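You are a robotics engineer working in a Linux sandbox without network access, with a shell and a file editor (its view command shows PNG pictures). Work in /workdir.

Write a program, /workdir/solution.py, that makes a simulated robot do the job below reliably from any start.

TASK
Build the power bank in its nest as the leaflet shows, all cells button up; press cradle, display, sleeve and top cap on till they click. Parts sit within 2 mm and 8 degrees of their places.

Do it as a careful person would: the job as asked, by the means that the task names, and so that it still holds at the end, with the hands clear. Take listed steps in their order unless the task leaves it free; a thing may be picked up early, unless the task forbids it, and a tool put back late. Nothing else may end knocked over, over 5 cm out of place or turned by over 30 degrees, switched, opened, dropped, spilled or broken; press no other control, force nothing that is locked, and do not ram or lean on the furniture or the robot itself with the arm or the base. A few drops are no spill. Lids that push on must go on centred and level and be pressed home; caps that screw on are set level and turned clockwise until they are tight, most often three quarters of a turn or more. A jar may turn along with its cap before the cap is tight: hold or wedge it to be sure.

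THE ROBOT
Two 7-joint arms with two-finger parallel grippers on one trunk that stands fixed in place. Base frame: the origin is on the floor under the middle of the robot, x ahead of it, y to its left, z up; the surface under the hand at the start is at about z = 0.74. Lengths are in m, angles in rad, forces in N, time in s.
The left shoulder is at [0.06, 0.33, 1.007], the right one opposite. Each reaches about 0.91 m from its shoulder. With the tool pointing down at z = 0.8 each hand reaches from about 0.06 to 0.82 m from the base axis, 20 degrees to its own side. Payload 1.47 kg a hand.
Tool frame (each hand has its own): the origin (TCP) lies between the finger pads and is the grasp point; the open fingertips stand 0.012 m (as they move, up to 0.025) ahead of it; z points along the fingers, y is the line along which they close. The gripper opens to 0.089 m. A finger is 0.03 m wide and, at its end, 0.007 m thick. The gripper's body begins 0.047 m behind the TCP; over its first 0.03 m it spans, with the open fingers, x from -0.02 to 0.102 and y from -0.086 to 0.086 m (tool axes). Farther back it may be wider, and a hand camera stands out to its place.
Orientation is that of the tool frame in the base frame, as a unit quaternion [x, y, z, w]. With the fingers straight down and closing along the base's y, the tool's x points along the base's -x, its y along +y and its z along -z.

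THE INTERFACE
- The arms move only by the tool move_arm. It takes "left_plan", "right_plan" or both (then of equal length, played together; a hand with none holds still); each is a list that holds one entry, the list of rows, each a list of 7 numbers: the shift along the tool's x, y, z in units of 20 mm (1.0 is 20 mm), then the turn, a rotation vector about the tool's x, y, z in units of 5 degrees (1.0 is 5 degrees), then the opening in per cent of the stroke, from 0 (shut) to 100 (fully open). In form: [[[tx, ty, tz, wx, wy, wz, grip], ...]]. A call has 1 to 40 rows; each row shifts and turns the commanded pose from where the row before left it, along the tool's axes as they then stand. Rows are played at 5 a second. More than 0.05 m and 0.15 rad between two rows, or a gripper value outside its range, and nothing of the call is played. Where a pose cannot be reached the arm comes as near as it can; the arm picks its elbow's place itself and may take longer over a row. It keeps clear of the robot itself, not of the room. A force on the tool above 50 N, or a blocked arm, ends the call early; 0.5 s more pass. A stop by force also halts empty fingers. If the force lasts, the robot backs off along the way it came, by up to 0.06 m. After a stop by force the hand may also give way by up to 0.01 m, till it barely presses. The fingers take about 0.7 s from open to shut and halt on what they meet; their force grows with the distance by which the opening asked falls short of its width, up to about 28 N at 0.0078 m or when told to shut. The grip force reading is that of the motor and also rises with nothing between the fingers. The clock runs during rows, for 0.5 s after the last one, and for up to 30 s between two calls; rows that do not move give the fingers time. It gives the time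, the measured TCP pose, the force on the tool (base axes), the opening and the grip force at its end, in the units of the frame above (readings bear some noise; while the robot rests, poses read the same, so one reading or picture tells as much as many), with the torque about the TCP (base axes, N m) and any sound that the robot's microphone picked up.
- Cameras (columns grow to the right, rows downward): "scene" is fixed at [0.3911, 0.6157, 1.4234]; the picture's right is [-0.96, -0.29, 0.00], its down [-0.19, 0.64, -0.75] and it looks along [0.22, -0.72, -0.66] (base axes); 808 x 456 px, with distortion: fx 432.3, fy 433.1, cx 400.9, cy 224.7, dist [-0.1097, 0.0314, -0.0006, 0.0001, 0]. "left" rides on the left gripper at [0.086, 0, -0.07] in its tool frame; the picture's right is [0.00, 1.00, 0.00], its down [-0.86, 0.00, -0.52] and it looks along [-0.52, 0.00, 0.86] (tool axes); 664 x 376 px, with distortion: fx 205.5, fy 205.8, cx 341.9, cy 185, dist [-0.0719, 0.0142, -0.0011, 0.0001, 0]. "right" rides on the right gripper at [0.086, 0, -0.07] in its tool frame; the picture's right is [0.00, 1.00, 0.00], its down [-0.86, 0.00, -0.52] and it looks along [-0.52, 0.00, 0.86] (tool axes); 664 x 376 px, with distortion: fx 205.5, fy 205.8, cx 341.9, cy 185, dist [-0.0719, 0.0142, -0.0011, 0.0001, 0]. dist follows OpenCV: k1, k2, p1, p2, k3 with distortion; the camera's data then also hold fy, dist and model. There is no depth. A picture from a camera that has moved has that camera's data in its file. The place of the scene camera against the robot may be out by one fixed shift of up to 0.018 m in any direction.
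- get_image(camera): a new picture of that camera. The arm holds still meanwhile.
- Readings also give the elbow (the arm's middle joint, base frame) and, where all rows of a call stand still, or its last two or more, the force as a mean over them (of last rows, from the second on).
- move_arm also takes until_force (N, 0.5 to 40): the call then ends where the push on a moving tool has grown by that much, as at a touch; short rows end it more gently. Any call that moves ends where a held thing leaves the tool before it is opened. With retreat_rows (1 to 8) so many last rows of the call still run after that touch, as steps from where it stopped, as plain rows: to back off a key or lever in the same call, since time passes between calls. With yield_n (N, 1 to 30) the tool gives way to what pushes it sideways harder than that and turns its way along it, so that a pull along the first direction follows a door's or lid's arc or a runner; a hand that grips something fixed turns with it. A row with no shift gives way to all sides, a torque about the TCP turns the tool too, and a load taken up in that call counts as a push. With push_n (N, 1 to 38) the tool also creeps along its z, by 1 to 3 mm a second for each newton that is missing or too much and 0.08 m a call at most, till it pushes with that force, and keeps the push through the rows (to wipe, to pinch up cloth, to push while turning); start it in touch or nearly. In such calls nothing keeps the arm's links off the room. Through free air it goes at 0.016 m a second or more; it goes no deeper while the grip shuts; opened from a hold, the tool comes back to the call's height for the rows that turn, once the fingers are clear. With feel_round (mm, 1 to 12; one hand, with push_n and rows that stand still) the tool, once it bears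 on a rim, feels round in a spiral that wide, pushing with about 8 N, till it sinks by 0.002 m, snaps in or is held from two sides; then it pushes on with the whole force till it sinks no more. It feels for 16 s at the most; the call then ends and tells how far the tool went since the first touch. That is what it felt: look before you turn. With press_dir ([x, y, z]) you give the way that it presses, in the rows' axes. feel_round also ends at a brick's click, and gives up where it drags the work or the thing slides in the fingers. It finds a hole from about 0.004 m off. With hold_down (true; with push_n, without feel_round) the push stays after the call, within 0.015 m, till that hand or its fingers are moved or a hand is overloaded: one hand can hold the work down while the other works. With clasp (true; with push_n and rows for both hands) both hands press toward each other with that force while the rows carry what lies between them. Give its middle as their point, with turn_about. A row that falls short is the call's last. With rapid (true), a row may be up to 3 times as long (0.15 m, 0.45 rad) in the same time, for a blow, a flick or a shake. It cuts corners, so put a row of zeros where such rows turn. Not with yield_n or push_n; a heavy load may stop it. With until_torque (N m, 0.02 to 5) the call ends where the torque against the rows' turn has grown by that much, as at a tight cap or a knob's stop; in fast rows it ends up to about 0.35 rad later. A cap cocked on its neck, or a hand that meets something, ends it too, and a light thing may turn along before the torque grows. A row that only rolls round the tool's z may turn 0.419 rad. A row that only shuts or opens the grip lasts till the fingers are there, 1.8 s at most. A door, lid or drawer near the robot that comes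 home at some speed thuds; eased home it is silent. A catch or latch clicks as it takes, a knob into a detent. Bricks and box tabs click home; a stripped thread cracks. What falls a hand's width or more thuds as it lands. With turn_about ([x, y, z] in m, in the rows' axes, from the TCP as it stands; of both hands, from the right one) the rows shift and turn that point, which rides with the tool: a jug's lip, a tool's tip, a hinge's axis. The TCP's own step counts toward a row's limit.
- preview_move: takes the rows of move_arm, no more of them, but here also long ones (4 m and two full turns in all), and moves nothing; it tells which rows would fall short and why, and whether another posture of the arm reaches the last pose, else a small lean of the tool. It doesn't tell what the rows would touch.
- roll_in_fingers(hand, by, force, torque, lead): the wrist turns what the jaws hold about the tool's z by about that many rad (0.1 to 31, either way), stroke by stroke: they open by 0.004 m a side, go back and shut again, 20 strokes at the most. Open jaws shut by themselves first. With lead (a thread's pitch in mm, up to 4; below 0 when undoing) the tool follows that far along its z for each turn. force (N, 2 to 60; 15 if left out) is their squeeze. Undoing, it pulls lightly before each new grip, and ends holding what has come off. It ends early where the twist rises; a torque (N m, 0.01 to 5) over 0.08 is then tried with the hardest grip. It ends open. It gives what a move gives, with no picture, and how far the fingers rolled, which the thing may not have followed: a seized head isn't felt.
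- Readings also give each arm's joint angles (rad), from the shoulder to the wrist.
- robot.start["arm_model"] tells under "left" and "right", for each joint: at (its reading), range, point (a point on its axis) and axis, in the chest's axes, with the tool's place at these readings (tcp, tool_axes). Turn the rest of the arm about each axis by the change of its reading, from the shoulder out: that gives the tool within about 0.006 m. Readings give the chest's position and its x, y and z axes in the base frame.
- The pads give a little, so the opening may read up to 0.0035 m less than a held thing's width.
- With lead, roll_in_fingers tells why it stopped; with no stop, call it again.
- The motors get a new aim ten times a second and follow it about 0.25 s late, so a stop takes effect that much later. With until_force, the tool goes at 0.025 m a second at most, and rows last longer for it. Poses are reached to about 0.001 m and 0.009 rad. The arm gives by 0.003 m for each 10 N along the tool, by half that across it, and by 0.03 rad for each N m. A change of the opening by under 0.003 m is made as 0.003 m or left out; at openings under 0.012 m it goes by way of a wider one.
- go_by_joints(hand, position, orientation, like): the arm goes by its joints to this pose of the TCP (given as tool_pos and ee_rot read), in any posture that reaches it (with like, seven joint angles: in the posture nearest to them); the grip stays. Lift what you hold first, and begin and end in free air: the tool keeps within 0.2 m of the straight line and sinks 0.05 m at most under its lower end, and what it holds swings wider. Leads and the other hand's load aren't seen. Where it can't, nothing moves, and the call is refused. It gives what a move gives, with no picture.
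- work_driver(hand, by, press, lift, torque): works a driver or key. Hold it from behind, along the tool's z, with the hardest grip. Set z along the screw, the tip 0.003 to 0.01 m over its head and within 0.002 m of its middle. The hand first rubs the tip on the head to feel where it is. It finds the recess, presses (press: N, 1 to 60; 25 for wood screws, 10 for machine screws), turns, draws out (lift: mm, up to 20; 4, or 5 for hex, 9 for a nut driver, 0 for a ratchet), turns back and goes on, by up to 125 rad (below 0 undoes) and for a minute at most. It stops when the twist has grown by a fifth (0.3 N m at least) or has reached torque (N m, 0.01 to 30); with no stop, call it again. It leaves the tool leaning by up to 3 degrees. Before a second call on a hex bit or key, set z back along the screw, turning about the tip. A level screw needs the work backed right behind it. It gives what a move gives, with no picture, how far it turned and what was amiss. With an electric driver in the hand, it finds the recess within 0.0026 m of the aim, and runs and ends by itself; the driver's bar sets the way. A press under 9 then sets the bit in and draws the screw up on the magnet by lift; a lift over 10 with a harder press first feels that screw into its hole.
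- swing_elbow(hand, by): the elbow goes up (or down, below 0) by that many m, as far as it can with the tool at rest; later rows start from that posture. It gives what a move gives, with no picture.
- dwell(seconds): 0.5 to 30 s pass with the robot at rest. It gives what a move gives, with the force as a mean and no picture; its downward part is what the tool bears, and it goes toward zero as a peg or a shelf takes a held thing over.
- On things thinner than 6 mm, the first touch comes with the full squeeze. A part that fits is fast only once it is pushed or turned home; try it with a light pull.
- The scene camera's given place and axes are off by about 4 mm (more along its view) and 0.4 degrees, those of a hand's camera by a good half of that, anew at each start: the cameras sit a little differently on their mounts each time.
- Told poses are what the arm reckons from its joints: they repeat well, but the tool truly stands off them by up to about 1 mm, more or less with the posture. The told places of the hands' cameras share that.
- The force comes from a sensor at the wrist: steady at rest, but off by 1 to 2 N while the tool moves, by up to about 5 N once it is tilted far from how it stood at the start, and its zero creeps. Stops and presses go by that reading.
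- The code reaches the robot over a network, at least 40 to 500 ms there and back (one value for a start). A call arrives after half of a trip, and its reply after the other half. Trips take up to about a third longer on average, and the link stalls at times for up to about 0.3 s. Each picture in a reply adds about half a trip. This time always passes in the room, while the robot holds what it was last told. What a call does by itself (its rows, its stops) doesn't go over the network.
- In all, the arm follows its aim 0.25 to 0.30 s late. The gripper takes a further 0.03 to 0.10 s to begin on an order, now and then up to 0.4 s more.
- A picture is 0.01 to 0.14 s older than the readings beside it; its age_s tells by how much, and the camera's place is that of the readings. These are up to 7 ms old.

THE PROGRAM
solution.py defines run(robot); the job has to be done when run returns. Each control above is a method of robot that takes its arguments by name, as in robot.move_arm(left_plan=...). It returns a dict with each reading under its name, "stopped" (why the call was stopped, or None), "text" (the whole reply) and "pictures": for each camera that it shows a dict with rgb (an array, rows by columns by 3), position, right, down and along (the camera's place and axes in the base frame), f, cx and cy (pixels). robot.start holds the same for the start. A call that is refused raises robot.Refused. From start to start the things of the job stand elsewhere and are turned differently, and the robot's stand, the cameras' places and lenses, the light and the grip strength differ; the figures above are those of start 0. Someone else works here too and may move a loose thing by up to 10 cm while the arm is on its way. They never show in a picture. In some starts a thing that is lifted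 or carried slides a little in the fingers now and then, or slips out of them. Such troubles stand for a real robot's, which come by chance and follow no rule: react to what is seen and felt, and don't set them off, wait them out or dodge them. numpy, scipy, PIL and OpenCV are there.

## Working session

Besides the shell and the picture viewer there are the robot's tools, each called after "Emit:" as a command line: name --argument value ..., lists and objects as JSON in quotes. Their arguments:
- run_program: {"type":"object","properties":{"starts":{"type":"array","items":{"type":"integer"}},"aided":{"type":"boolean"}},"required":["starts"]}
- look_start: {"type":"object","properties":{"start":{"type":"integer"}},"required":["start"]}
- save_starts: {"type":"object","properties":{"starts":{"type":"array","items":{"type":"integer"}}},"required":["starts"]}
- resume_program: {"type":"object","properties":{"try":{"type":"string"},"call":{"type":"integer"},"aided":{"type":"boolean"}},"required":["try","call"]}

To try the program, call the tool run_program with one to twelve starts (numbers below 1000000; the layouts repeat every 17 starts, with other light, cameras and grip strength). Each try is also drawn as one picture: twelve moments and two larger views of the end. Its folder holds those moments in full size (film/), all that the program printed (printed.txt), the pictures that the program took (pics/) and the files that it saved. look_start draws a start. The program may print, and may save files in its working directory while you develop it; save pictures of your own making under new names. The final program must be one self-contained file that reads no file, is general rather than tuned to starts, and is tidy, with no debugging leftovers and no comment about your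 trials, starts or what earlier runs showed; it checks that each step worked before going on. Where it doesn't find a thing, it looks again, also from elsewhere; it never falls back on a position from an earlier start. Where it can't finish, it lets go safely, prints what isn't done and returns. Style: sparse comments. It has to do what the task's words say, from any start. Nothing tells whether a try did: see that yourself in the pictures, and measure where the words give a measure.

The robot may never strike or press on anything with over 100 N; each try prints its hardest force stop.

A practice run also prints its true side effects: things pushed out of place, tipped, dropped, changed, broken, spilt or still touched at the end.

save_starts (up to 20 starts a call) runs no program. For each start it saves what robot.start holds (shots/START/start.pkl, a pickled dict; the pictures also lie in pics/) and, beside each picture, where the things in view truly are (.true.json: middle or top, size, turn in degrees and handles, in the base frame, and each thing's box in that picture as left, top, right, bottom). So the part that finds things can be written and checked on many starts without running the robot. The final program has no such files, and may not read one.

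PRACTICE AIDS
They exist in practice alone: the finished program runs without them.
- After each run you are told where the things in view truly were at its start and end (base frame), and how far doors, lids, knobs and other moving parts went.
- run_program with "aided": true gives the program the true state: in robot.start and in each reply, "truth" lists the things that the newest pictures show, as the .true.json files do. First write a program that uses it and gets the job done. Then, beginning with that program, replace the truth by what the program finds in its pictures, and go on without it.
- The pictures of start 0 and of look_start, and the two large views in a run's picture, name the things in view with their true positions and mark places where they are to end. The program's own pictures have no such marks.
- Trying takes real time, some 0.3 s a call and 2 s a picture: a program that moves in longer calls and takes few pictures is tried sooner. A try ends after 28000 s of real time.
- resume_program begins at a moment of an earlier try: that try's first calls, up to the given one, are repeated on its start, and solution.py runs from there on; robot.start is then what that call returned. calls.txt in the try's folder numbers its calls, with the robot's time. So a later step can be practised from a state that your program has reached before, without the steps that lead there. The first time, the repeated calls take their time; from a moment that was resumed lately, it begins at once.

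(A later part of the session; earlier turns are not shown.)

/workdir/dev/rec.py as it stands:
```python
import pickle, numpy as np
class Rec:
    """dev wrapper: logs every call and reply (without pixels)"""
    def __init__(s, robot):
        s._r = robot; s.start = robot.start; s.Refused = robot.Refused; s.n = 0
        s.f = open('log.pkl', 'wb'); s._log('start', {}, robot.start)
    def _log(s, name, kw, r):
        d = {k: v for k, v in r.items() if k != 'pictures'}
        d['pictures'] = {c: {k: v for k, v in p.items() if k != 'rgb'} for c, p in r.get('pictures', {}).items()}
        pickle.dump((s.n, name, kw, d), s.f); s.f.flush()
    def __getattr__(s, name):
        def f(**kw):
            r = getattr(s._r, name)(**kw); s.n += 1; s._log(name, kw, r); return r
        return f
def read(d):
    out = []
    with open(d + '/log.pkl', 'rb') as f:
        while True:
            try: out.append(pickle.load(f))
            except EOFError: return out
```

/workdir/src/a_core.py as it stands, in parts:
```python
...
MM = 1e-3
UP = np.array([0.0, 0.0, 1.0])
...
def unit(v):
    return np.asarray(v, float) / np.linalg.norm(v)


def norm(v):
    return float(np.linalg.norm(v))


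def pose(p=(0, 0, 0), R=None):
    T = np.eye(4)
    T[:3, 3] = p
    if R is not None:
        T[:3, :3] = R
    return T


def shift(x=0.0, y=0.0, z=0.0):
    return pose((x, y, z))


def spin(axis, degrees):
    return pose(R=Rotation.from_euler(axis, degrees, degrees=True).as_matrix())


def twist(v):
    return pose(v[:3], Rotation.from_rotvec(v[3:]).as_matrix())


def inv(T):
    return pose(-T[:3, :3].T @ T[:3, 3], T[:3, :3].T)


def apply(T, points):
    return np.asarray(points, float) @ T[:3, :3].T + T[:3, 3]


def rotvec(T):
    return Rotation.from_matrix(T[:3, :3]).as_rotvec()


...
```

View /tmp/a.png

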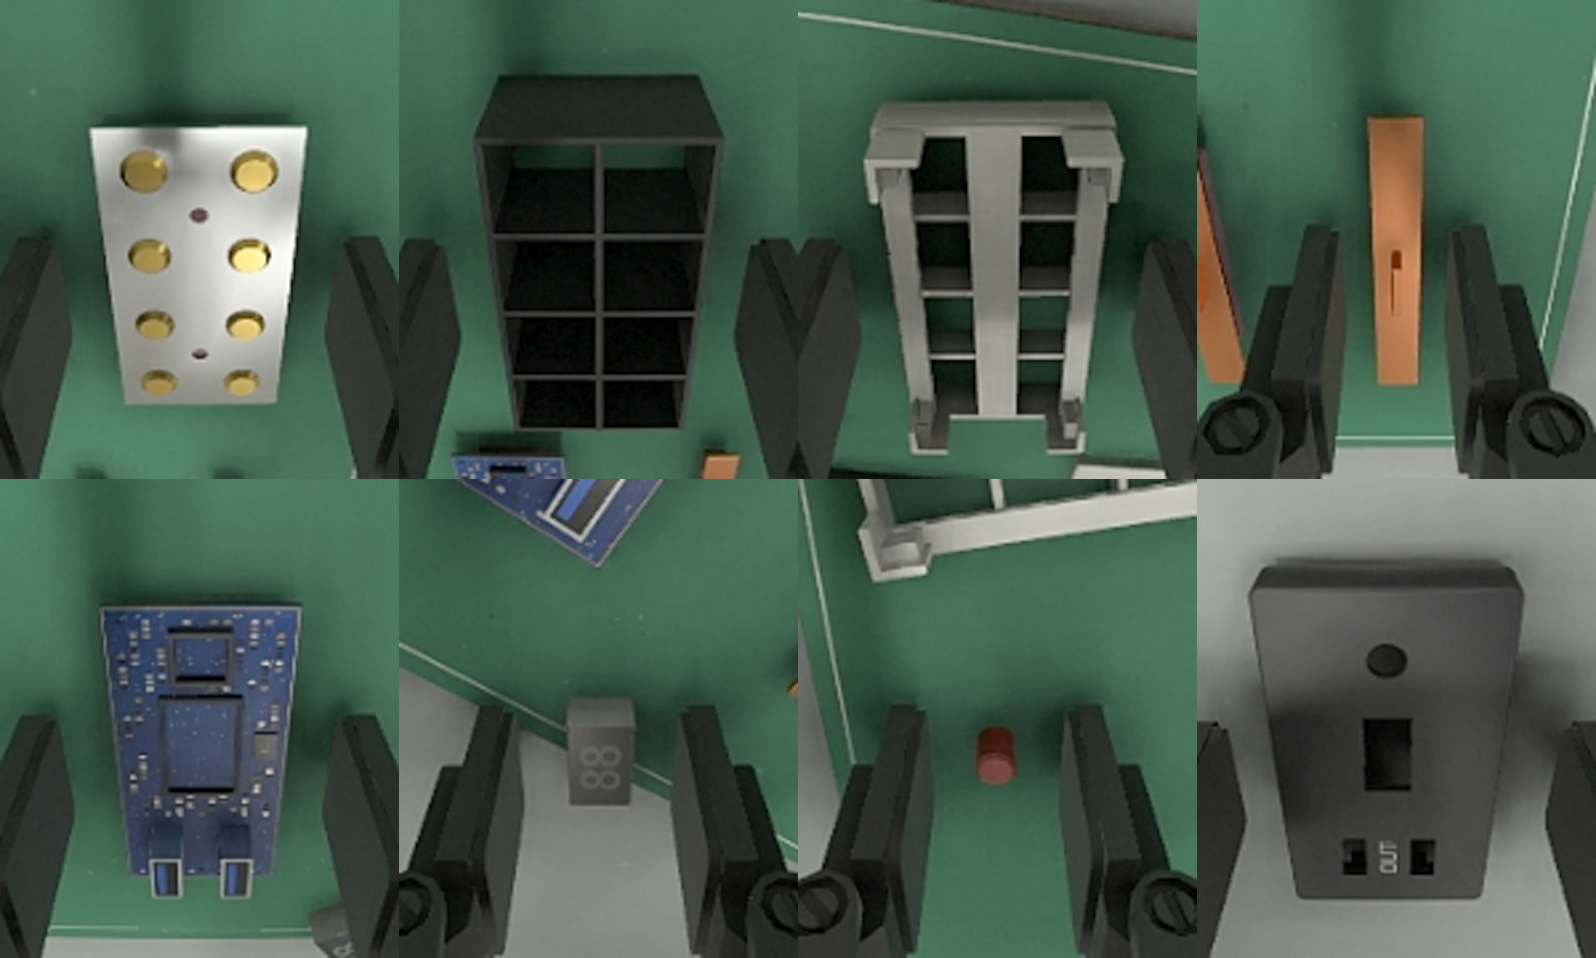

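View /tmp/b.png

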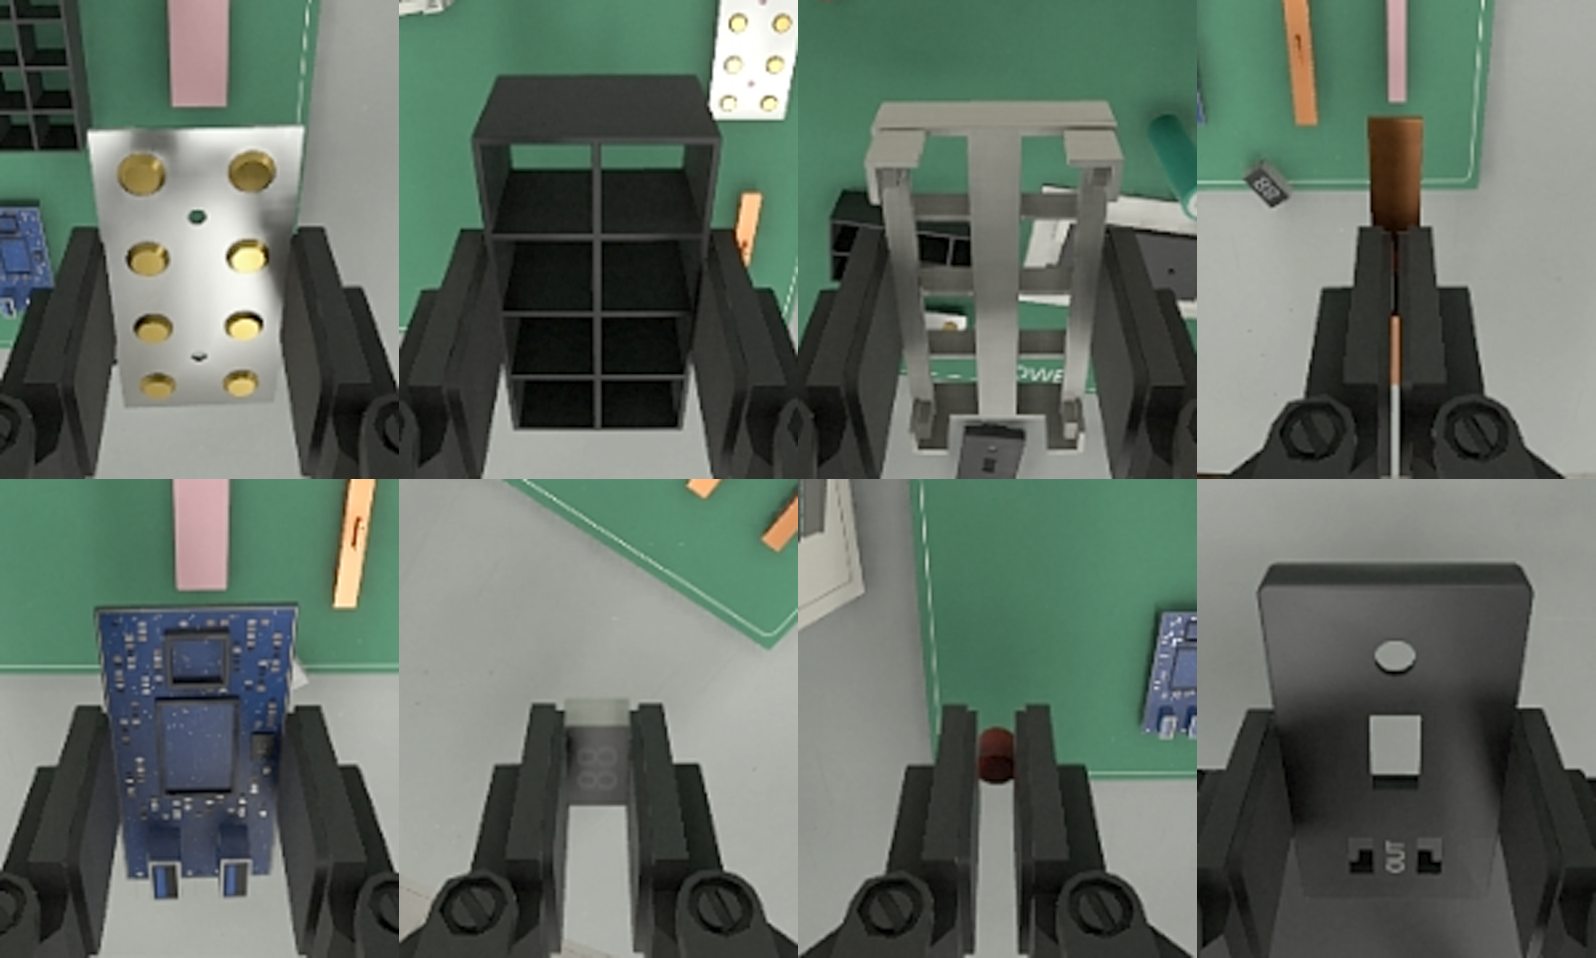

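```bash
cd /workdir && cat > src/b_mesh.py <<'EOF'


# ---------------------------------------------------------------- shapes
# A face is (four corners in mm, anticlockwise from outside, name of its shade).

def flat(x0, x1, y0, y1, z, shade):
    (x0, x1), (y0, y1) = sorted((x0, x1)), sorted((y0, y1))
    return [([(x0, y0, z), (x1, y0, z), (x1, y1, z), (x0, y1, z)], shade)]


def walls(outline, z0, z1, shade, facets=4):
    faces = []
    for a, b in zip(outline, outline[1:] + outline[:1]):
        facing = int(np.round(np.arctan2(b[1] - a[1], b[0] - a[0]) / (2 * np.pi) * facets + 1e-3)) % facets
        faces.append(([(*a, z0), (*b, z0), (*b, z1), (*a, z1)], f'{shade}:{facing}'))
    return faces


def lid(outline, z, shade):
    n = len(outline)
    return [([(*outline[k], z) for k in (i, i + 1, n - 2 - i, n - 1 - i)], shade) for i in range(n // 2 - 1)]


def band(outer, inner, z, shade):
    return [([(*outer[i - 1], z), (*outer[i], z), (*inner[i], z), (*inner[i - 1], z)], shade)
            for i in range(len(outer))]


def oblong(x, y, half_x, half_y):
    return [(x - half_x, y - half_y), (x + half_x, y - half_y), (x + half_x, y + half_y), (x - half_x, y + half_y)]


def circle(x, y, radius, n=16):
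    radius = radius * (1 + (np.pi / n) ** 2 / 3)
    return [(x + radius * np.cos(a), y + radius * np.sin(a)) for a in np.arange(n) * 2 * np.pi / n]


def prism(outline, z0, z1, shade, side=None, facets=4):
    return (lid(outline, z1, shade) + walls(outline, z0, z1, side or shade, facets)
            + lid(outline[::-1], z0, (side or shade) + ':under'))


def block(x0, x1, y0, y1, z0, z1, shade, side=None):
    return prism(oblong((x0 + x1) / 2, (y0 + y1) / 2, abs(x1 - x0) / 2, abs(y1 - y0) / 2), z0, z1, shade, side)


def pierced(half_x, half_y, holes, z, shade):
    """A level face with oblong holes (x, y, half_x, half_y)."""
    cuts = sorted({-half_x, half_x, *(round(h[0] + s * h[2], 3) for h in holes for s in (-1, 1))})
    faces = []
    for x0, x1 in zip(cuts, cuts[1:]):
        ends = sorted([-half_y, half_y] + [h[1] + s * h[3] for h in holes for s in (-1, 1)
                                           if abs((x0 + x1) / 2 - h[0]) < h[2]])
        for y0, y1 in zip(ends[::2], ends[1::2]):
            faces += flat(x0, x1, y0, y1, z, shade)
    return faces


def grille(half_x, half_y, holes, z0, z1, shade, inner, side=None, x=0.0):
    faces = pierced(half_x, half_y, holes, z1, shade)
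    faces += [(corners[::-1], name) for corners, name in pierced(half_x, half_y, holes, z0, shade + ':under')]
    faces += walls(oblong(0, 0, half_x, half_y), z0, z1, side or shade)
    for hole in holes:
        faces += walls(oblong(*hole)[::-1], z0, z1, inner)
    return moved(faces, x=x)


def moved(faces, x=0.0, y=0.0, z=0.0):
    return [(np.add(corners, (x, y, z)), shade) for corners, shade in faces]


class Shape:
    def __init__(self, faces):
        self.faces = faces
        self.shades = sorted({shade for _, shade in faces})
        self.quads = np.array([corners for corners, _ in faces], float) * MM
        self.group = np.array([self.shades.index(shade) for _, shade in faces])
        self.low, self.high = self.quads.min((0, 1)), self.quads.max((0, 1))
        self.middle = (self.low + self.high) / 2
        self.corners = np.array(list(itertools.product(*zip(self.low, self.high))))
EOF
cat > src/d_vision.py <<'EOF'


# ---------------------------------------------------------------- matching shapes to pictures

FINE = 3  # rendered samples along a pixel's side


def blur(image, sigma):
    return cv2.GaussianBlur(image, (0, 0), sigma).reshape(image.shape)


def grow(mask, pixels):
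    return cv2.dilate(mask.astype(np.uint8), cv2.getStructuringElement(cv2.MORPH_ELLIPSE, (2 * pixels + 1,) * 2)) > 0


def rasterize(quads, focal, cx, cy, width, height):
    """Index of the nearest quad (or -1) and its inverse depth per pixel; quads are in the camera's frame."""
    normal = np.cross(quads[:, 2] - quads[:, 0], quads[:, 3] - quads[:, 1])
    offset = (normal * quads[:, 0]).sum(1)
    shown = np.flatnonzero((offset < -1e-13) & (quads[:, :, 2].min(1) > 0.01))
    quads, plane = quads[shown], normal[shown] / offset[shown, None]
    u = quads[..., 0] / quads[..., 2] * focal + cx
    v = quads[..., 1] / quads[..., 2] * focal + cy
    top = np.ceil(v.min(1)).clip(0, height).astype(int)
    count = np.ceil(v.max(1)).clip(0, height).astype(int) - top
    face = np.repeat(np.arange(len(shown)), count)
    row = np.arange(count.sum()) + np.repeat(top - np.cumsum(count) + count, count)
    u0, v0, u1, v1 = u[face], v[face], np.roll(u, 1, 1)[face], np.roll(v, 1, 1)[face]
    cut = (v0 <= row[:, None]) != (v1 <= row[:, None])
    x = u0 + (row[:, None] - v0) * (u1 - u0) / np.where(cut, v1 - v0, 1)
    left = np.ceil(np.where(cut, x, np.inf).min(1).clip(0, width)).astype(int)
    length = (np.ceil(np.where(cut, x, -np.inf).max(1).clip(0, width)).astype(int) - left).clip(0)
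    plane = plane[face] * 2.0 ** 30
    slope = (plane[:, 0] / focal).astype(np.int64) << 16
    first = (plane[:, 0] * (left - cx) / focal + plane[:, 1] * (row - cy) / focal + plane[:, 2]).astype(np.int64)
    start = np.cumsum(length) - length
    run = np.arange(length.sum())
    keys = np.repeat((first << 16) + shown[face] + 1 - slope * start, length) + np.repeat(slope, length) * run
    nearest = np.zeros(width * height, np.int64)
    np.maximum.at(nearest, run + np.repeat(row * width + left - start, length), keys)
    nearest = nearest.reshape(height, width)
    return (nearest & 0xFFFF).astype(np.int32) - 1, nearest * np.float32(2.0 ** -46)


class Picture:
    """A hand camera's picture; `frame` is the camera's pose and `hidden` marks the hand itself."""

    def __init__(self, data, frame):
        self.rgb = np.asarray(data['rgb'], np.float32)
        self.height, self.width = self.rgb.shape[:2]
        self.K = np.array([[data['f'], 0, data['cx']], [0, data.get('fy', data['f']), data['cy']], [0, 0, 1]])
        self.K[:2, 2] += PIXEL_ORIGIN
        self.dist = np.array(data.get('dist', np.zeros(5)), float)
        self.frame = frame
        self.hidden = np.zeros((self.height, self.width), np.uint8)

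    def pixels(self, rays):
        depth = np.maximum(rays[..., 2], 1e-6)
        x, y = rays[..., 0] / depth, rays[..., 1] / depth
        k1, k2, p1, p2, k3 = self.dist
        r2 = np.minimum(x * x + y * y, 20)
        gain = 1 + r2 * (k1 + r2 * (k2 + r2 * k3))
        u = (x * gain + 2 * p1 * x * y + p2 * (r2 + 2 * x * x)) * self.K[0, 0] + self.K[0, 2]
        v = (y * gain + 2 * p2 * x * y + p1 * (r2 + 2 * y * y)) * self.K[1, 1] + self.K[1, 2]
        return np.where(r2[..., None] < 20, np.stack([u, v], -1), -9).astype(np.float32)

    def project(self, points):
        return self.pixels(apply(inv(self.frame), points))

    def rays(self, pixels):
        plain = cv2.undistortPointsIter(np.array(pixels, float).reshape(-1, 1, 2), self.K, self.dist,
                                        None, None, (3, 30, 1e-6)).reshape(-1, 2)
        return np.c_[plain, np.ones(len(plain))] @ self.frame[:3, :3].T

    def sample(self, pixels, image=None):
        """Colours at these pixels, and which of them show the room."""
        colours = cv2.remap(self.rgb if image is None else image, pixels, None, cv2.INTER_CUBIC,
                            borderMode=cv2.BORDER_REPLICATE)
        return colours, cv2.remap(self.hidden, pixels, None, cv2.INTER_NEAREST, borderValue=1) == 0


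class Window:
    """An undistorted cut-out of a picture around a shape."""

    def __init__(self, picture, shape, T, zoom=1.0, margin=10, cover=None):
        corners = apply(inv(picture.frame) @ T, shape.corners)
        ahead = unit(corners.mean(0))
        across = unit(np.cross([0.12, 1, 0], ahead))
        self.turn = pose(R=np.array([across, np.cross(ahead, across), ahead]).T)
        self.picture = picture
        self.focal = picture.K[0, 0] * zoom / max(ahead[2], 0.6)
        corners = corners @ self.turn[:3, :3]
        spots = (corners[:, :2] / np.maximum(corners[:, 2:], 0.01)).clip(-1.2, 1.2) * self.focal
        self.cx, self.cy = margin - spots.min(0)
        self.width, self.height = (np.ptp(spots, axis=0) + 2 * margin + 1).astype(int)
        x, y = np.meshgrid(np.arange(self.width) - self.cx, np.arange(self.height) - self.cy)
        rays = np.dstack([x, y, np.full(x.shape, self.focal)]) @ self.turn[:3, :3].T
        source = picture.rgb if zoom >= 1 else blur(picture.rgb, 0.55 * np.sqrt(zoom ** -2 - 1))
        self.image, self.valid = picture.sample(picture.pixels(rays), source)
        self.cover = np.zeros((0, 4, 3)) if cover is None else cover

    def to_camera(self):
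        return inv(self.picture.frame @ self.turn)

    def render(self, shape, T):
        """Shade of each fine sample (then background, then cover) and its inverse depth."""
        view = self.to_camera()
        quads = np.concatenate([apply(view @ T, shape.quads), apply(view, self.cover)])
        index, near = rasterize(quads, self.focal * FINE, (self.cx + 0.5) * FINE - 0.5, (self.cy + 0.5) * FINE - 0.5,
                                self.width * FINE, self.height * FINE)
        n = len(shape.shades)
        return np.r_[shape.group, np.full(len(self.cover), n + 1), n].astype(np.int32)[index], near

    def coverage(self, shade, n):
        cell = (np.arange(self.height * FINE) // FINE)[:, None] * self.width + np.arange(self.width * FINE) // FINE
        share = np.bincount((cell * n + shade).ravel(), minlength=self.width * self.height * n)
        return share.reshape(self.height, self.width, n).astype(np.float32) / FINE ** 2

    def sensitivity(self, shade, near, paint, M):
        """Change of the rendered colours with each of the six motions of the shape at M."""
        size, outside = self.width * self.height, len(paint[0])
        change = np.zeros((6, 3, size), np.float32)
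        for axis, (dy, dx) in enumerate(((0, 1), (1, 0))):
            y, x = np.nonzero(shade[:shade.shape[0] - dy, :shade.shape[1] - dx] != shade[dy:, dx:])
            keep = np.maximum(shade[y, x], shade[y + dy, x + dx]) <= outside
            y, x = y[keep], x[keep]
            a, b = shade[y, x], shade[y + dy, x + dx]
            ground = paint[1][y // FINE, x // FINE]
            jump = (np.where((a == outside)[:, None], ground, paint[0][a % outside])
                    - np.where((b == outside)[:, None], ground, paint[0][b % outside])) / FINE
            close = np.maximum(near[y, x], near[y + dy, x + dx])
            ray = np.c_[(x / FINE - self.cx) / self.focal, (y / FINE - self.cy) / self.focal, np.ones(len(x))]
            pull = (np.eye(3)[axis] - np.outer(ray[:, axis], UP)) * (self.focal * close)[:, None] @ M[:3, :3]
            flow = np.c_[pull, np.cross(apply(inv(M), ray / close[:, None]), pull)]
            cell = y // FINE * self.width + x // FINE
            for i, c in itertools.product(range(6), range(3)):
                change[i, c] += np.bincount(cell, flow[:, i] * jump[:, c], size)
        return np.ascontiguousarray(change.reshape(18, self.height, self.width).transpose(1, 2, 0))

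    def compare(self, shape, T, steer=True):
        """Paints the shape at T in the colours that suit best; tells how well that fits and how to move it."""
        n = len(shape.shades)
        shade, near = self.render(shape, T)
        share = self.coverage(shade, n + 2)
        body = share[..., :n].sum(2) > 0.5
        clear = self.valid & ~grow(share[..., n + 1] > 0, 2)
        used = clear & grow(body, 5)
        area = share[clear][:, :n].sum(0)
        if area.sum() < 12:
            return None
        around = (clear & ~grow(body, 2)).astype(np.float32)[..., None] + 1e-4
        ground = blur(self.image * around, 2.0) / blur(around, 2.0)
        gate = used.astype(np.float32)[..., None]
        spread = blur(gate, 2.5) + 1e-4

        def edges(layers):
            layers = layers * gate
            return (blur(layers, 0.6) - 0.85 * blur(gate, 0.6) / spread * blur(layers, 2.5))[used]

        present = np.flatnonzero(area > 0)
        soft = blur(np.ascontiguousarray(share[..., np.r_[present, n]]), 0.6)
        basis, goal = edges(soft[..., :-1]), edges(self.image - soft[..., -1:] * ground)
        average = self.image[body & clear].mean(0) if (body & clear).any() else np.zeros(3)
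        weight, misfit = np.ones((len(goal), 1), np.float32), np.zeros(used.shape, np.float32)
        for _ in range(2):
            gram = basis.T @ (basis * weight) + 0.002 * np.eye(len(present))
            tints = np.linalg.solve(gram, basis.T @ (goal * weight) + 0.002 * average).astype(np.float32)
            residual = goal - basis @ tints
            misfit[used] = (residual ** 2).sum(1)
            local = blur(misfit, 2.0)[used]
            noise = np.median(local) + 3.0
            weight = (1 / (1 + local / (6 * noise)))[:, None].astype(np.float32)
        colours = np.zeros((n, 3), np.float32)
        colours[present] = tints
        plain = (edges(self.image - self.image[used].mean(0)) ** 2).sum(1)
        result = dict(colours=colours, area=area, left=np.sqrt(misfit[used] + 4).sum(), whole=np.sqrt(plain + 4).sum(),
                      ground=ground[used].mean(0))
        if steer:
            change = self.sensitivity(shade, near, (colours, ground), self.to_camera() @ T)
            change = edges(blur(change, 0.6)).reshape(-1, 6, 3)
            hessian, gradient = np.zeros((6, 6)), np.zeros(6)
            for c in range(3):
                part = np.ascontiguousarray(change[..., c])
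                mixed = basis.T @ (part * weight)
                hessian += part.T @ (part * weight) - mixed.T @ np.linalg.solve(gram, mixed)
                gradient += (part * weight).T @ residual[:, c]
            variance = 4 * (weight * residual ** 2).sum() / weight.sum() + 4
            result.update(hessian=hessian / variance, gradient=gradient / variance)
        return result


class Match:
    """A shape's pose in some pictures, with the share of their edges that it explains."""

    def __init__(self, shape, T, results):
        self.shape, self.T, self.results = shape, T, results
        self.score = 1 - sum(r['left'] for r in results) / sum(r['whole'] for r in results) if results else 0.0
        self.area = sum(r['area'].sum() for r in results)

    def colour(self, *shades):
        picked = np.array([name in shades or name.split(':')[0] + ':' in shades for name in self.shape.shades])
        area = sum(r['area'][picked].sum() for r in self.results)
        return sum(r['area'][picked] @ r['colours'][picked] for r in self.results) / area if area > 1 else None


def fit(shape, T, pictures, leeway, zooms=(0.5, 1.0), cover=None, rounds=8):
    """Moves the shape from T until it matches the pictures; leeway is in mm and degrees along its own axes."""
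    spread = np.maximum(leeway, 1e-4) * np.repeat([MM, np.pi / 180], 3)
    stiffness, start, results = np.diag(spread ** -2.0), T, []
    reach = norm(shape.high - shape.low) / 2
    for zoom in zooms:
        windows = [Window(picture, shape, T, zoom, cover=cover) for picture in pictures]
        before = np.zeros(6)
        for _ in range(rounds):
            results = [r for r in (window.compare(shape, T) for window in windows) if r]
            if not results:
                break
            away = inv(start) @ T
            hessian = sum(r['hessian'] for r in results) + stiffness
            step = np.linalg.solve(hessian, sum(r['gradient'] for r in results)
                                   - stiffness @ np.r_[away[:3, 3], rotvec(away)])
            same_way = step @ hessian @ before > 0.5 * np.sqrt((step @ hessian @ step) * (before @ hessian @ before))
            T, before = T @ twist(step * (1.8 if same_way else 1.0)), step
            if norm(step[:3]) + reach * norm(step[3:]) < 0.04 * MM / zoom ** 3:
                break
    return Match(shape, T, results)
EOF
cat > src/c_parts.py <<'EOF'


PIXEL_ORIGIN = -0.5
PITCH = 20.5
def sites(pitch=PITCH):
    return [((i - 1.5) * pitch, (j - 0.5) * pitch) for i in range(4) for j in range(2)]

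def plate_faces(L=39.7, W=19.2, t=1.5, r=4.0, h=3.0, hx=20.5, hr=1.8, pitch=20.5):
    faces = prism(oblong(0, 0, L, W), 0, t, 'plate')
    for x, y in sites(pitch):
        faces += prism(circle(x, y, r), t, h, 'pad', facets=1)
    for x in (-hx, hx):
        faces += lid(circle(x, 0, hr, 10), t + 0.02, 'eye')
    return faces

def cradle_faces(L=41.65, W=21.15, p=9.65, H=28.0, pitch=20.5):
    return grille(L, W, [(x, y, p, p) for x, y in sites(pitch)], 0, H, 'cradle', 'pocket')

def spacer_faces(L=41.65, W=21.15, p=9.65, h1=8.0, h2=10.0, s=5.5, sl=39.6, h3=17.0, H=20.0, bx=39.5, by=19.0, ax=32.0, ay=12.0, px=35.5, py=16.0):
    faces = grille(L, W, [(x, y, p, p) for x, y in sites()], 0, h1, 'rib', 'bay', 'spacer')
    faces += grille(L, W, [(0, y, sl, s) for y in (-PITCH / 2, PITCH / 2)], h1, h2, 'spacer', 'spacer')
    for i, j in itertools.product((-1, 1), repeat=2):
        faces += block(i * bx, i * L, j * ay, j * W, h2, H, 'spacer') + block(i * ax, i * bx, j * by, j * W, h2, H, 'spacer')
        faces += block(i * px, i * bx, j * py, j * by, h2, h3, 'ledge')
    return faces

def bar_faces(L=39.0, W=5.0, t=1.5, l=7.0, w=1.05, H=8.0):
    return prism(oblong(0, 0, L, W), 0, t, 'bar') + prism(oblong(0, 0, l, w), t, H, 'bar')

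def board_faces(L=39.0, W=18.5, t=1.6, ux=-26.0, uy=8.5, ul=6.6, uw=2.9, H=11.0, dx=6.0, dl=12.5, dw=7.5, fw=1.2, fh=4.6, bx=29.0, bl=5.0, cx=6.0, cy=14.0, cl=3.0, ch=4.0):
    faces = prism(oblong(0, 0, L, W), 0, t, 'border') + flat(-L + 0.5, L - 0.5, -W + 0.5, W - 0.5, t + 0.02, 'board')
    for y in (-uy, uy):
        faces += prism(oblong(ux, y, ul, uw), t, H, 'port') + lid(oblong(ux, y, ul - 0.5, uw - 0.5), H + 0.02, 'mouth')
    faces += grille(dl + fw, dw + fw, [(0, 0, dl, dw)], t, fh, 'socket', 'socket', x=dx)
    faces += grille(bl + fw, bl + fw, [(0, 0, bl, bl)], t, fh, 'socket', 'socket', x=bx)
    return faces

def display_faces(L=12.0, W=7.0, H=10.0):
    return prism(oblong(0, 0, L, W), 0, H, 'screen', 'case')

def button_faces(r=4.4, H=10.0):
    return prism(circle(0, 0, r), 0, H, 'button', facets=1)

def cell_faces(r=9.15, H=64.0, r1=6.8, r2=3.7, H2=65.0):
    return (prism(circle(0, 0, r, 24), 0, H, 'shoulder', 'wrap', facets=8) + lid(circle(0, 0, r1, 20), H + 0.02, 'ring')
            + prism(circle(0, 0, r2), H, H2, 'pole', facets=1))

def cap_faces(L=43.9, W=23.4, z0=4.0, z1=9.5, H=12.0, ux=-26.0, uy=8.5, ul=7.1, uw=3.2, dx=6.0, dl=10.5, dw=5.2, bx=29.0, br=3.8, tl=10.0, tw=20.0):
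    holes = [(ux, -uy, ul, uw), (ux, uy, ul, uw), (dx, 0, dl, dw), (bx, 0, br, br)]
    faces = grille(L, W, holes, z1, H, 'cap', 'window') + walls(oblong(0, 0, L, W), z0, z1, 'cap')
    faces += band(circle(bx, 0, br * 1.5), circle(bx, 0, br), H, 'cap') + walls(circle(bx, 0, br)[::-1], z1, H, 'window')
    return faces

def nest_faces(L=63.0, W=43.0, t=3.0, bl=43.9, bw=23.4, H=9.0, cl=49.3, cw=28.8, ch=7.0, ax=30.0, ay=9.0, hx=20.5, hr=1.4, hh=13.0):
    faces = prism(oblong(0, 0, L, W), 0, t, 'nest') + prism(oblong(0, 0, bl, bw), t, H, 'base')
    for i, j in itertools.product((-1, 1), repeat=2):
        faces += block(i * (bl + 0.4), i * cl, j * ay, j * cw, t, ch, 'stop') + block(i * ax, i * (bl + 0.4), j * (bw + 0.4), j * cw, t, ch, 'stop')
    for x in (-hx, hx):
        faces += prism(circle(x, 0, hr, 8), H, hh, 'pin', facets=1)
    return faces

def sleeve_faces(L=43.9, W=23.4, t=1.2, H=82.0):
    return grille(L, W, [(0, 0, L - t, W - t)], 0, H, 'rim', 'lining', 'sleeve')
EOF
cat > dev/lib.py <<'EOF'
import glob, json, sys, time, pickle, os
os.environ.setdefault('OPENBLAS_NUM_THREADS', '1')
for _f in sorted(glob.glob('/workdir/src/*.py')): exec(compile(open(_f).read(), _f, 'exec'))
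np.set_printoptions(precision=3, suppress=True, linewidth=220)
cv2.setNumThreads(1)
from rec import read
def told(p):
    U, _, Vt = np.linalg.svd(np.array([p['right'], p['down'], p['along']]).T)
    return pose(p['position'], U @ Vt)
def rundir(n): return glob.glob('/workdir/runs/%03d_*' % n)[0]
def shots(n):
    """[(call, hand, data, tool pose, reply)] of a logged run"""
    d = rundir(n); L = read(d); fs = [f for f in sorted(glob.glob(d + '/pics/*.png'), key=lambda f: int(os.path.basename(f).split('_')[0]))]
    k = sum(1 for x in L if x[1] == 'get_image'); fs = fs[len(fs) - k:]
    out = []; last = L[0][3]
    for c, name, kw, r in L:
        if 'left_tool_pos' in r: last = r
        if name == 'get_image':
            h = kw['camera']; p = dict(r['pictures'][h]); p['file'] = fs[len(out)]; p['rgb'] = cv2.imread(p['file'])[:, :, ::-1]
            out.append((c, h, p, pose(last[h + '_tool_pos'], Rotation.from_quat(last[h + '_ee_rot']).as_matrix()) if h != 'scene' else None, last))
    return out
def six(T): return np.r_[T[:3, 3] * 1e3, np.degrees(rotvec(T))].round(2)
def overlay(pic, shape, T, size=390, gamma=0.7, margin=6, lines=True):
    w = Window(pic, shape, T, 1.0, margin); z = size / max(w.width, w.height)
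    w = Window(pic, shape, T, z, int(margin * z))
    im = (255 * (w.image.clip(0, 255) / 255) ** gamma).astype(np.uint8)
    idx, _ = rasterize(apply(w.to_camera() @ T, shape.quads), w.focal, w.cx - .5, w.cy - .5, w.width, w.height)
    g = np.r_[shape.group, -1][idx]; e = np.zeros(g.shape, bool); e[:, :-1] |= g[:, 1:] != g[:, :-1]; e[:-1] |= g[1:] != g[:-1]
    if lines: im[e] = 0.4 * im[e] + 0.6 * np.array([255, 0, 255])
    out = np.zeros((size, size, 3), np.uint8); im = im[:size, :size]; out[:im.shape[0], :im.shape[1]] = im
    return out
def sheet(ims, f='/tmp/a.png', cols=4):
    ims = list(ims)
    while len(ims) % cols: ims.append(ims[0] * 0)
    cv2.imwrite(f, np.vstack([np.hstack(ims[i:i + cols]) for i in range(0, len(ims), cols)])[:, :, ::-1])
def tune(fn, obs, names, iters=6, leeway=(3, 3, 3, 3, 3, 3), fixed={}):
    """fit the dimensions of fn jointly with one pose per picture"""
    import inspect
    P = {k: v.default for k, v in inspect.signature(fn).parameters.items()}; P.update(fixed)
    obs = [[p, T, T] for p, T in obs]
    for it in range(iters):
        sh = Shape(fn(**P)); n = len(sh.shades)
        alts = [[Shape(fn(**{**P, k: P[k] + s * 0.2})) for s in (-1, 1)] for k in names]
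        H = np.eye(len(names)) * 3.0; g = np.zeros(len(names)); sc = []
        for o in obs:
            m = fit(sh, o[1], [o[0]], leeway, zooms=(0.5, 1.0) if it == 0 else (1.0,)); o[1] = T = m.T; sc.append(m.score)
            w = Window(o[0], sh, T); r = w.compare(sh, T, False)
            share = w.coverage(w.render(sh, T)[0], n + 2); body = share[..., :n].sum(2) > .5
            around = (w.valid & ~grow(body, 2)).astype(np.float32)[..., None] + 1e-4
            ground = blur(w.image * around, 2.) / blur(around, 2.); used = w.valid & grow(body, 5); gate = used[..., None].astype(np.float32)
            def res(s, T):
                a = blur(w.coverage(w.render(s, T)[0], n + 2), .6); d = (w.image - a[..., :n] @ r['colours'] - a[..., n:n + 1] * ground) * gate
                return (blur(d, .6) - .85 * blur(d, 2.5))[used].ravel()
            r0 = res(sh, T); wt = 1 / (1 + r0 ** 2 / (9 * np.median(r0 ** 2) + 30))
            J = [(res(b, T) - res(a, T)) / 0.4 for a, b in alts]
            for i in range(6):
                d = np.eye(6)[i] * (0.2e-3 if i < 3 else np.radians(.4))
                J.append((res(sh, T @ twist(d)) - res(sh, T @ twist(-d))) / (0.4 if i < 3 else .8))
            J = np.array(J).T; v = 4 * (wt * r0 ** 2).mean(); A = J.T @ (J * wt[:, None]) / v; b = J.T @ (wt * r0) / v; k = len(names)
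            Ai = np.linalg.inv(A[k:, k:] + np.diag(1 / np.maximum(leeway, 1e-4) ** 2))
            H += A[:k, :k] - A[:k, k:] @ Ai @ A[k:, :k]; g += b[:k] - A[:k, k:] @ Ai @ b[k:]
        d = (-1.3 * np.linalg.solve(H, g)).clip(-.7, .7)
        for k, x in zip(names, d): P[k] = round(float(P[k] + x), 3)
    print(fn.__name__, 'score', np.round(sc, 2), 'last step', np.abs(d).max().round(2), '\n  ', ', '.join('%s=%.2f(%.2f)' % (k, P[k], s) for k, s in zip(names, np.sqrt(np.diag(np.linalg.inv(H))))))
    return Shape(fn(**P)), obs
EOF
cd dev; cat > an2.py <<'EOF'
from lib import *
S=shots(4)[:26]
P=[Picture(s[2],told(s[2])) for s in S]
T0=shift(0.495,0.145,0.754)@spin('z',-90)
t=time.time(); m=fit(Shape(plate_faces()),T0,[P[1]],(5,5,5,5,5,5),zooms=(.25,.5,1)); print(time.time()-t,m.score,six(inv(T0)@m.T))
obs=[(P[i],fit(Shape(plate_faces()),T0,[P[i]],(5,5,5,2,2,2),zooms=(.25,.5)).T) for i in (1,4,11,14,17,24,2,6)]
sh,obs=tune(plate_faces,obs,['L','t','r','h','hx','hr','pitch'])
sheet([overlay(o[0],sh,o[1]) for o in obs])
EOF
time python3 an2.py
```

```text
0.11214685440063477 0.69207996 [ 0.35 -1.63  3.52  1.21  0.06  0.18]
plate_faces score [0.7  0.51 0.42 0.72 0.4  0.49 0.67 0.69] last step 0.02 
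   L=39.68(0.01), t=1.72(0.01), r=4.33(0.01), h=2.97(0.02), hx=20.40(0.01), hr=1.65(0.01), pitch=20.38(0.01)
real	0m7.558s
user	0m6.:00s
sys	0m0.358s
```

View /tmp/a.png

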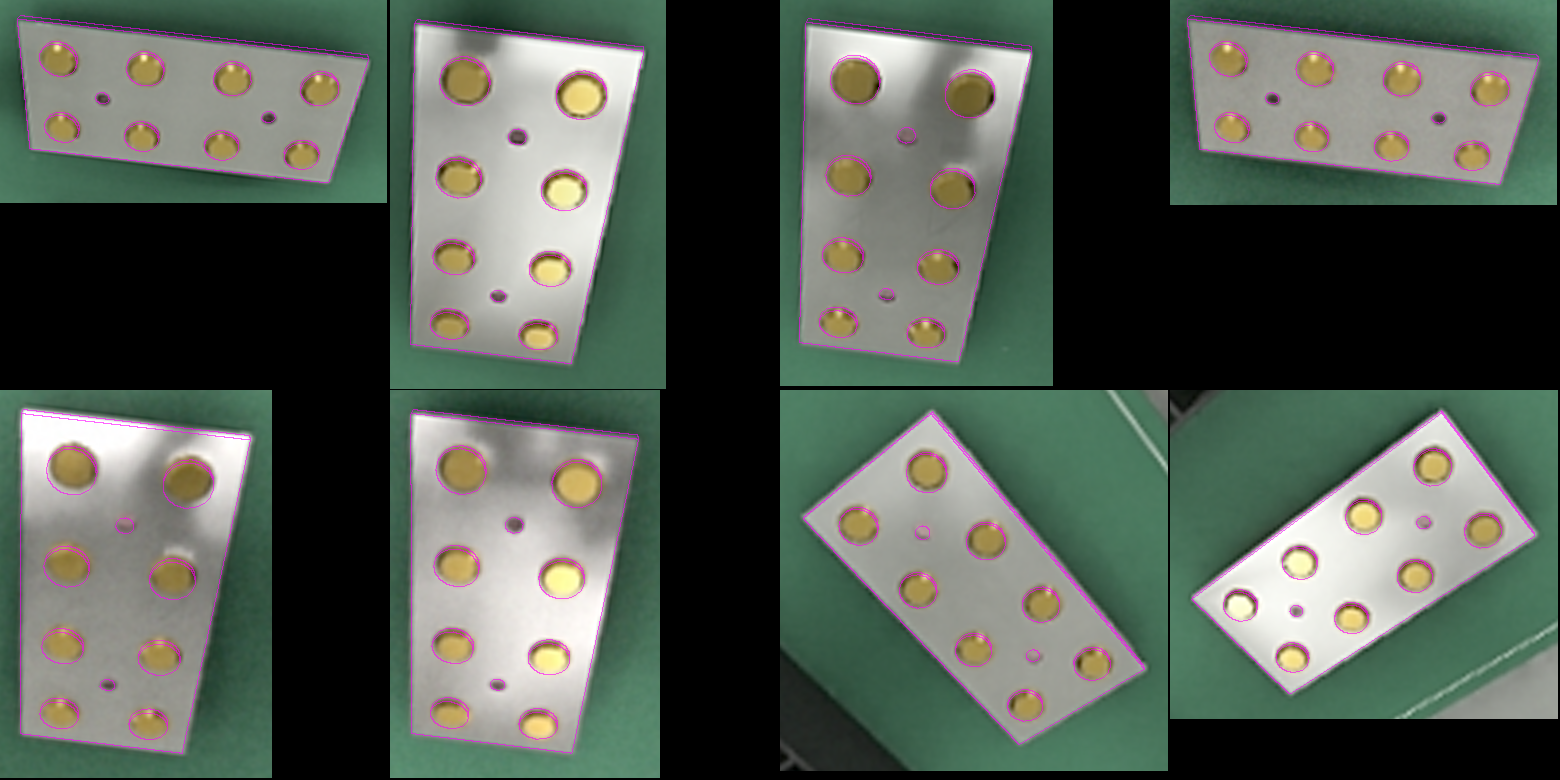

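```bash
cd /workdir && python3 - <<'EOF'
s=open('src/d_vision.py').read()
a=s.index("    def sensitivity("); b=s.index("class Match:")
new='''    def sensitivity(self, shade, near, paint, M):
        """Change of the rendered colours with each of the six motions of the shape at M."""
        size = self.width * self.height
        change = np.zeros((6, 3, size), np.float32)
        for axis, (dy, dx) in enumerate(((0, 1), (1, 0))):
            y, x = np.nonzero(shade[:shade.shape[0] - dy, :shade.shape[1] - dx] != shade[dy:, dx:])
            keep = np.maximum(shade[y, x], shade[y + dy, x + dx]) < len(paint)
            y, x = y[keep], x[keep]
            row, column = y // FINE, x // FINE
            jump = (paint[shade[y, x], row, column] - paint[shade[y + dy, x + dx], row, column]) / FINE
            close = np.maximum(near[y, x], near[y + dy, x + dx])
            ray = np.c_[(x / FINE - self.cx) / self.focal, (y / FINE - self.cy) / self.focal, np.ones(len(x))]
            pull = (np.eye(3)[axis] - np.outer(ray[:, axis], UP)) * (self.focal * close)[:, None] @ M[:3, :3]
            flow = np.c_[pull, np.cross(apply(inv(M), ray / close[:, None]), pull)]
            for i, c in itertools.product(range(6), range(3)):
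                change[i, c] += np.bincount(row * self.width + column, flow[:, i] * jump[:, c], size)
        return np.ascontiguousarray(change.reshape(18, self.height, self.width).transpose(1, 2, 0))

    def compare(self, shape, T, sheen=True):
        """Paints the shape at T in the colours that suit best; tells how well that fits and how to move it."""
        n = len(shape.shades)
        shade, near = self.render(shape, T)
        share = self.coverage(shade, n + 2)
        body = share[..., :n].sum(2) > 0.5
        clear = self.valid & ~grow(share[..., n + 1] > 0, 2)
        used = clear & grow(body, 5)
        area = share[clear][:, :n].sum(0)
        if (body & clear).sum() < 10:
            return None
        image = self.image @ VIVID
        present = np.flatnonzero(share[..., :n].any((0, 1)))
        soft = blur(np.ascontiguousarray(share[..., np.r_[present, n]]), 0.6)
        paint = np.zeros((n + 1, self.height, self.width, 3), np.float32)
        around = (clear & ~grow(body, 2)).astype(np.float32)[..., None] + 1e-4
        paint[n] = blur(image * around, 2.0) / blur(around, 2.0)
        goal = image - soft[..., -1:] * paint[n]
        for k in np.flatnonzero(area[present] > 150) if sheen else ():
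            inside = clear & ~grow(share[..., present[k]] < 0.99, 1)
            if inside.sum() > 60:
                gate = inside.astype(np.float32)[..., None]
                paint[present[k]] = blur((image - image[inside].mean(0)) * gate, 4.0) / (blur(gate, 4.0) + 0.02)
                goal -= soft[..., k:k + 1] * paint[present[k]]
        gate = used.astype(np.float32)[..., None]
        balance = 0.85 * blur(gate, 0.6) / (blur(gate, 2.5) + 1e-4)

        def edges(layers):
            layers = layers * gate
            return (blur(layers, 0.6) - balance * blur(layers, 2.5))[used]

        basis, goal = edges(soft[..., :-1]), edges(goal)
        weight, misfit = np.ones((len(goal), 1), np.float32), np.zeros(used.shape, np.float32)
        for _ in range(2):
            gram = basis.T @ (basis * weight) + 0.002 * np.eye(len(present))
            tints = np.linalg.solve(gram, basis.T @ (goal * weight) + 0.002 * image[body & clear].mean(0))
            residual = goal - basis @ tints.astype(np.float32)
            misfit[used] = (residual ** 2).sum(1)
            local = blur(misfit, 2.0)[used]
            weight = (1 / (1 + local / (6 * np.median(local) + 18)))[:, None].astype(np.float32)
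        paint[present] += tints[:, None, None].astype(np.float32)
        change = edges(blur(self.sensitivity(shade, near, paint, self.to_camera() @ T), 0.6)).reshape(-1, 6, 3)
        gram = basis.T @ (basis * weight) + 0.002 * np.eye(len(present))
        hessian, gradient = np.zeros((6, 6)), np.zeros(6)
        for c in range(3):
            part = change[..., c] - basis @ np.linalg.solve(gram, basis.T @ (change[..., c] * weight))
            hessian += part.T @ (part * weight)
            gradient += (part * weight).T @ residual[:, c]
        variance = 4 * (weight * residual ** 2).sum() / weight.sum() + 4
        colours = np.zeros((n, 3))
        colours[present] = tints @ np.linalg.inv(VIVID)
        plain = (edges(image - image[used].mean(0)) ** 2).sum(1)
        return dict(colours=colours, area=area, hessian=hessian / variance, gradient=gradient / variance,
                    left=np.sqrt(misfit[used] + 4).sum(), whole=np.sqrt(plain + 4).sum())


'''
s=s[:a]+new+s[b:]
s=s.replace("window.compare(shape, T) for","window.compare(shape, T, zoom >= 1) for")
s=s.replace("FINE = 3  # rendered samples along a pixel's side\n","FINE = 3  # rendered samples along a pixel's side\nVIVID = (2 * np.eye(3) - 1 / 3).astype(np.float32)  # hue counts twice as much as brightness\n")
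open('src/d_vision.py','w').write(s)
EOF
cd dev; cat > an2.py <<'EOF'
from lib import *
S=shots(4)[:26]
P=[Picture(s[2],told(s[2])) for s in S]
for p in P: p.hidden[215:,170:275]=1; p.hidden[215:,410:520]=1; p.hidden[280:,:250]=1; p.hidden[280:,430:]=1; p.hidden[330:]=1
ims=[]
def go(fn,T0,idx,names,show=2,P=P,**kw):
    obs=[(P[i],fit(Shape(fn()),T0,[P[i]],(5,5,3,1,1,2),zooms=(.15,.25,.5)).T) for i in idx]
    sh,obs=tune(fn,obs,names,**kw)
    print(np.mean([six(o[1]) for o in obs],0))
    ims.extend(overlay(o[0],sh,o[1]) for o in obs[:show])
go(plate_faces,shift(0.495,0.145,0.754)@spin('z',-90),(17,1,4,11,14,24,2,6),['L','t','r','h','hx','hr','pitch'],1)
go(cradle_faces,shift(0.57,0.145,0.746)@spin('z',-90),(4,7,6,9,11,17,20,22,24),['L','p','H','pitch'],1)
go(nest_faces,shift(0.57,0.02,0.746)@spin('z',-90),(4,7,3,6,8,19,20,21,22,23,24),['L','W','t','bl','H','cl','cw','ch','ax','ay','hx','hr','hh'],2,iters=14)
go(bar_faces,shift(0.53,0.27,0.754)@spin('z',-90),(11,9,10,7,16,17,19,20),['W','t','l','w','H'],2)
go(board_faces,shift(0.6,0.27,0.754)@spin('z',-90),(11,9,10,7,16,17,19,20),['W','t','ux','uy','ul','uw','H','dx','dl','dw','fw','fh','bx','bl'],2,iters=10)
sheet(ims)
EOF
time python3 an2.py
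```

```text
plate_faces score [0.73 0.71 0.72 0.72 0.73 0.71 0.73 0.77] last step 0.06 
   L=39.75(0.01), t=1.86(0.02), r=4.33(0.01), h=3.17(0.02), hx=20.41(0.01), hr=1.66(0.01), pitch=20.36(0.01)
[494.098 144.714 756.39    0.286  -0.139 -89.936]
cradle_faces score [0.7  0.68 0.68 0.67 0.7  0.69 0.67 0.67 0.68] last step 0.01 
   L=41.80(0.01), p=9.60(0.00), H=27.90(0.01), pitch=20.59(0.00)
[570.106 145.509 747.332   0.262  -0.136 -89.929]
nest_faces score [0.78 0.8  0.8  0.79 0.81 0.82 0.81 0.77 0.75 0.8  0.78] last step 0.09 
   L=62.19(0.01), W=42.17(0.00), t=2.65(0.01), bl=43.88(0.01), H=8.81(0.01), cl=50.37(0.01), cw=28.68(0.01), ch=7.01(0.01), ax=30.17(0.01), ay=9.85(0.00), hx=20.28(0.02), hr=1.39(0.01), hh=12.15(0.04)
[570.736  14.757 747.924   0.176  -0.664 -89.905]
bar_faces score [0.72 0.78 0.76 0.81 0.74 0.73 0.78 0.8 ] last step 0.1 
   W=5.06(0.00), t=2.04(0.02), l=7.00(0.02), w=0.75(0.01), H=7.39(0.04)
[528.479 269.222 760.29   -4.245  -0.61  -89.835]Traceback (most recent call last):
  File "/workdir/dev/an2.py", line 15, in <module>
    go(board_faces,shift(0.6,0.27,0.754)@spin('z',-90),(11,9,10,7,16,17,19,20),['W','t','ux','uy','ul','uw','H','dx','dl','dw','fw','fh','bx','bl'],2,iters=10)
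    ~~^^^^^^^^^^^^^^^^^^^^^^^^^^^^^^^^^^^^^^^^^^^^^^^^^^^^^^^^^^^^^^^^^^^^^^^^^^^^^^^^^^^^^^^^^^^^^^^^^^^^^^^^^^^^^^^^^^^^^^^^^^^^^^^^^^^^^^^^^^^^^^^^^^^^^^^^^
  File "/workdir/dev/an2.py", line 8, in go
    sh,obs=tune(fn,obs,names,**kw)
           ~~~~^^^^^^^^^^^^^^^^^^^
  File "/workdir/dev/lib.py", line 54, in tune
    r0 = res(sh, T); wt = 1 / (1 + r0 ** 2 / (9 * np.median(r0 ** 2) + 30))
  File "/workdir/dev/lib.py", line 52, in res
    a = blur(w.coverage(w.render(s, T)[0], n + 2), .6); d = (w.image - a[..., :n] @ r['colours'] - a[..., n:n + 1] * ground) * gate
                                                                                    ~^^^^^^^^^^^
TypeError: 'NoneType' object is not subscriptable

real	3m3.362s
user	3m0.041s
sys	0m2.822s
```

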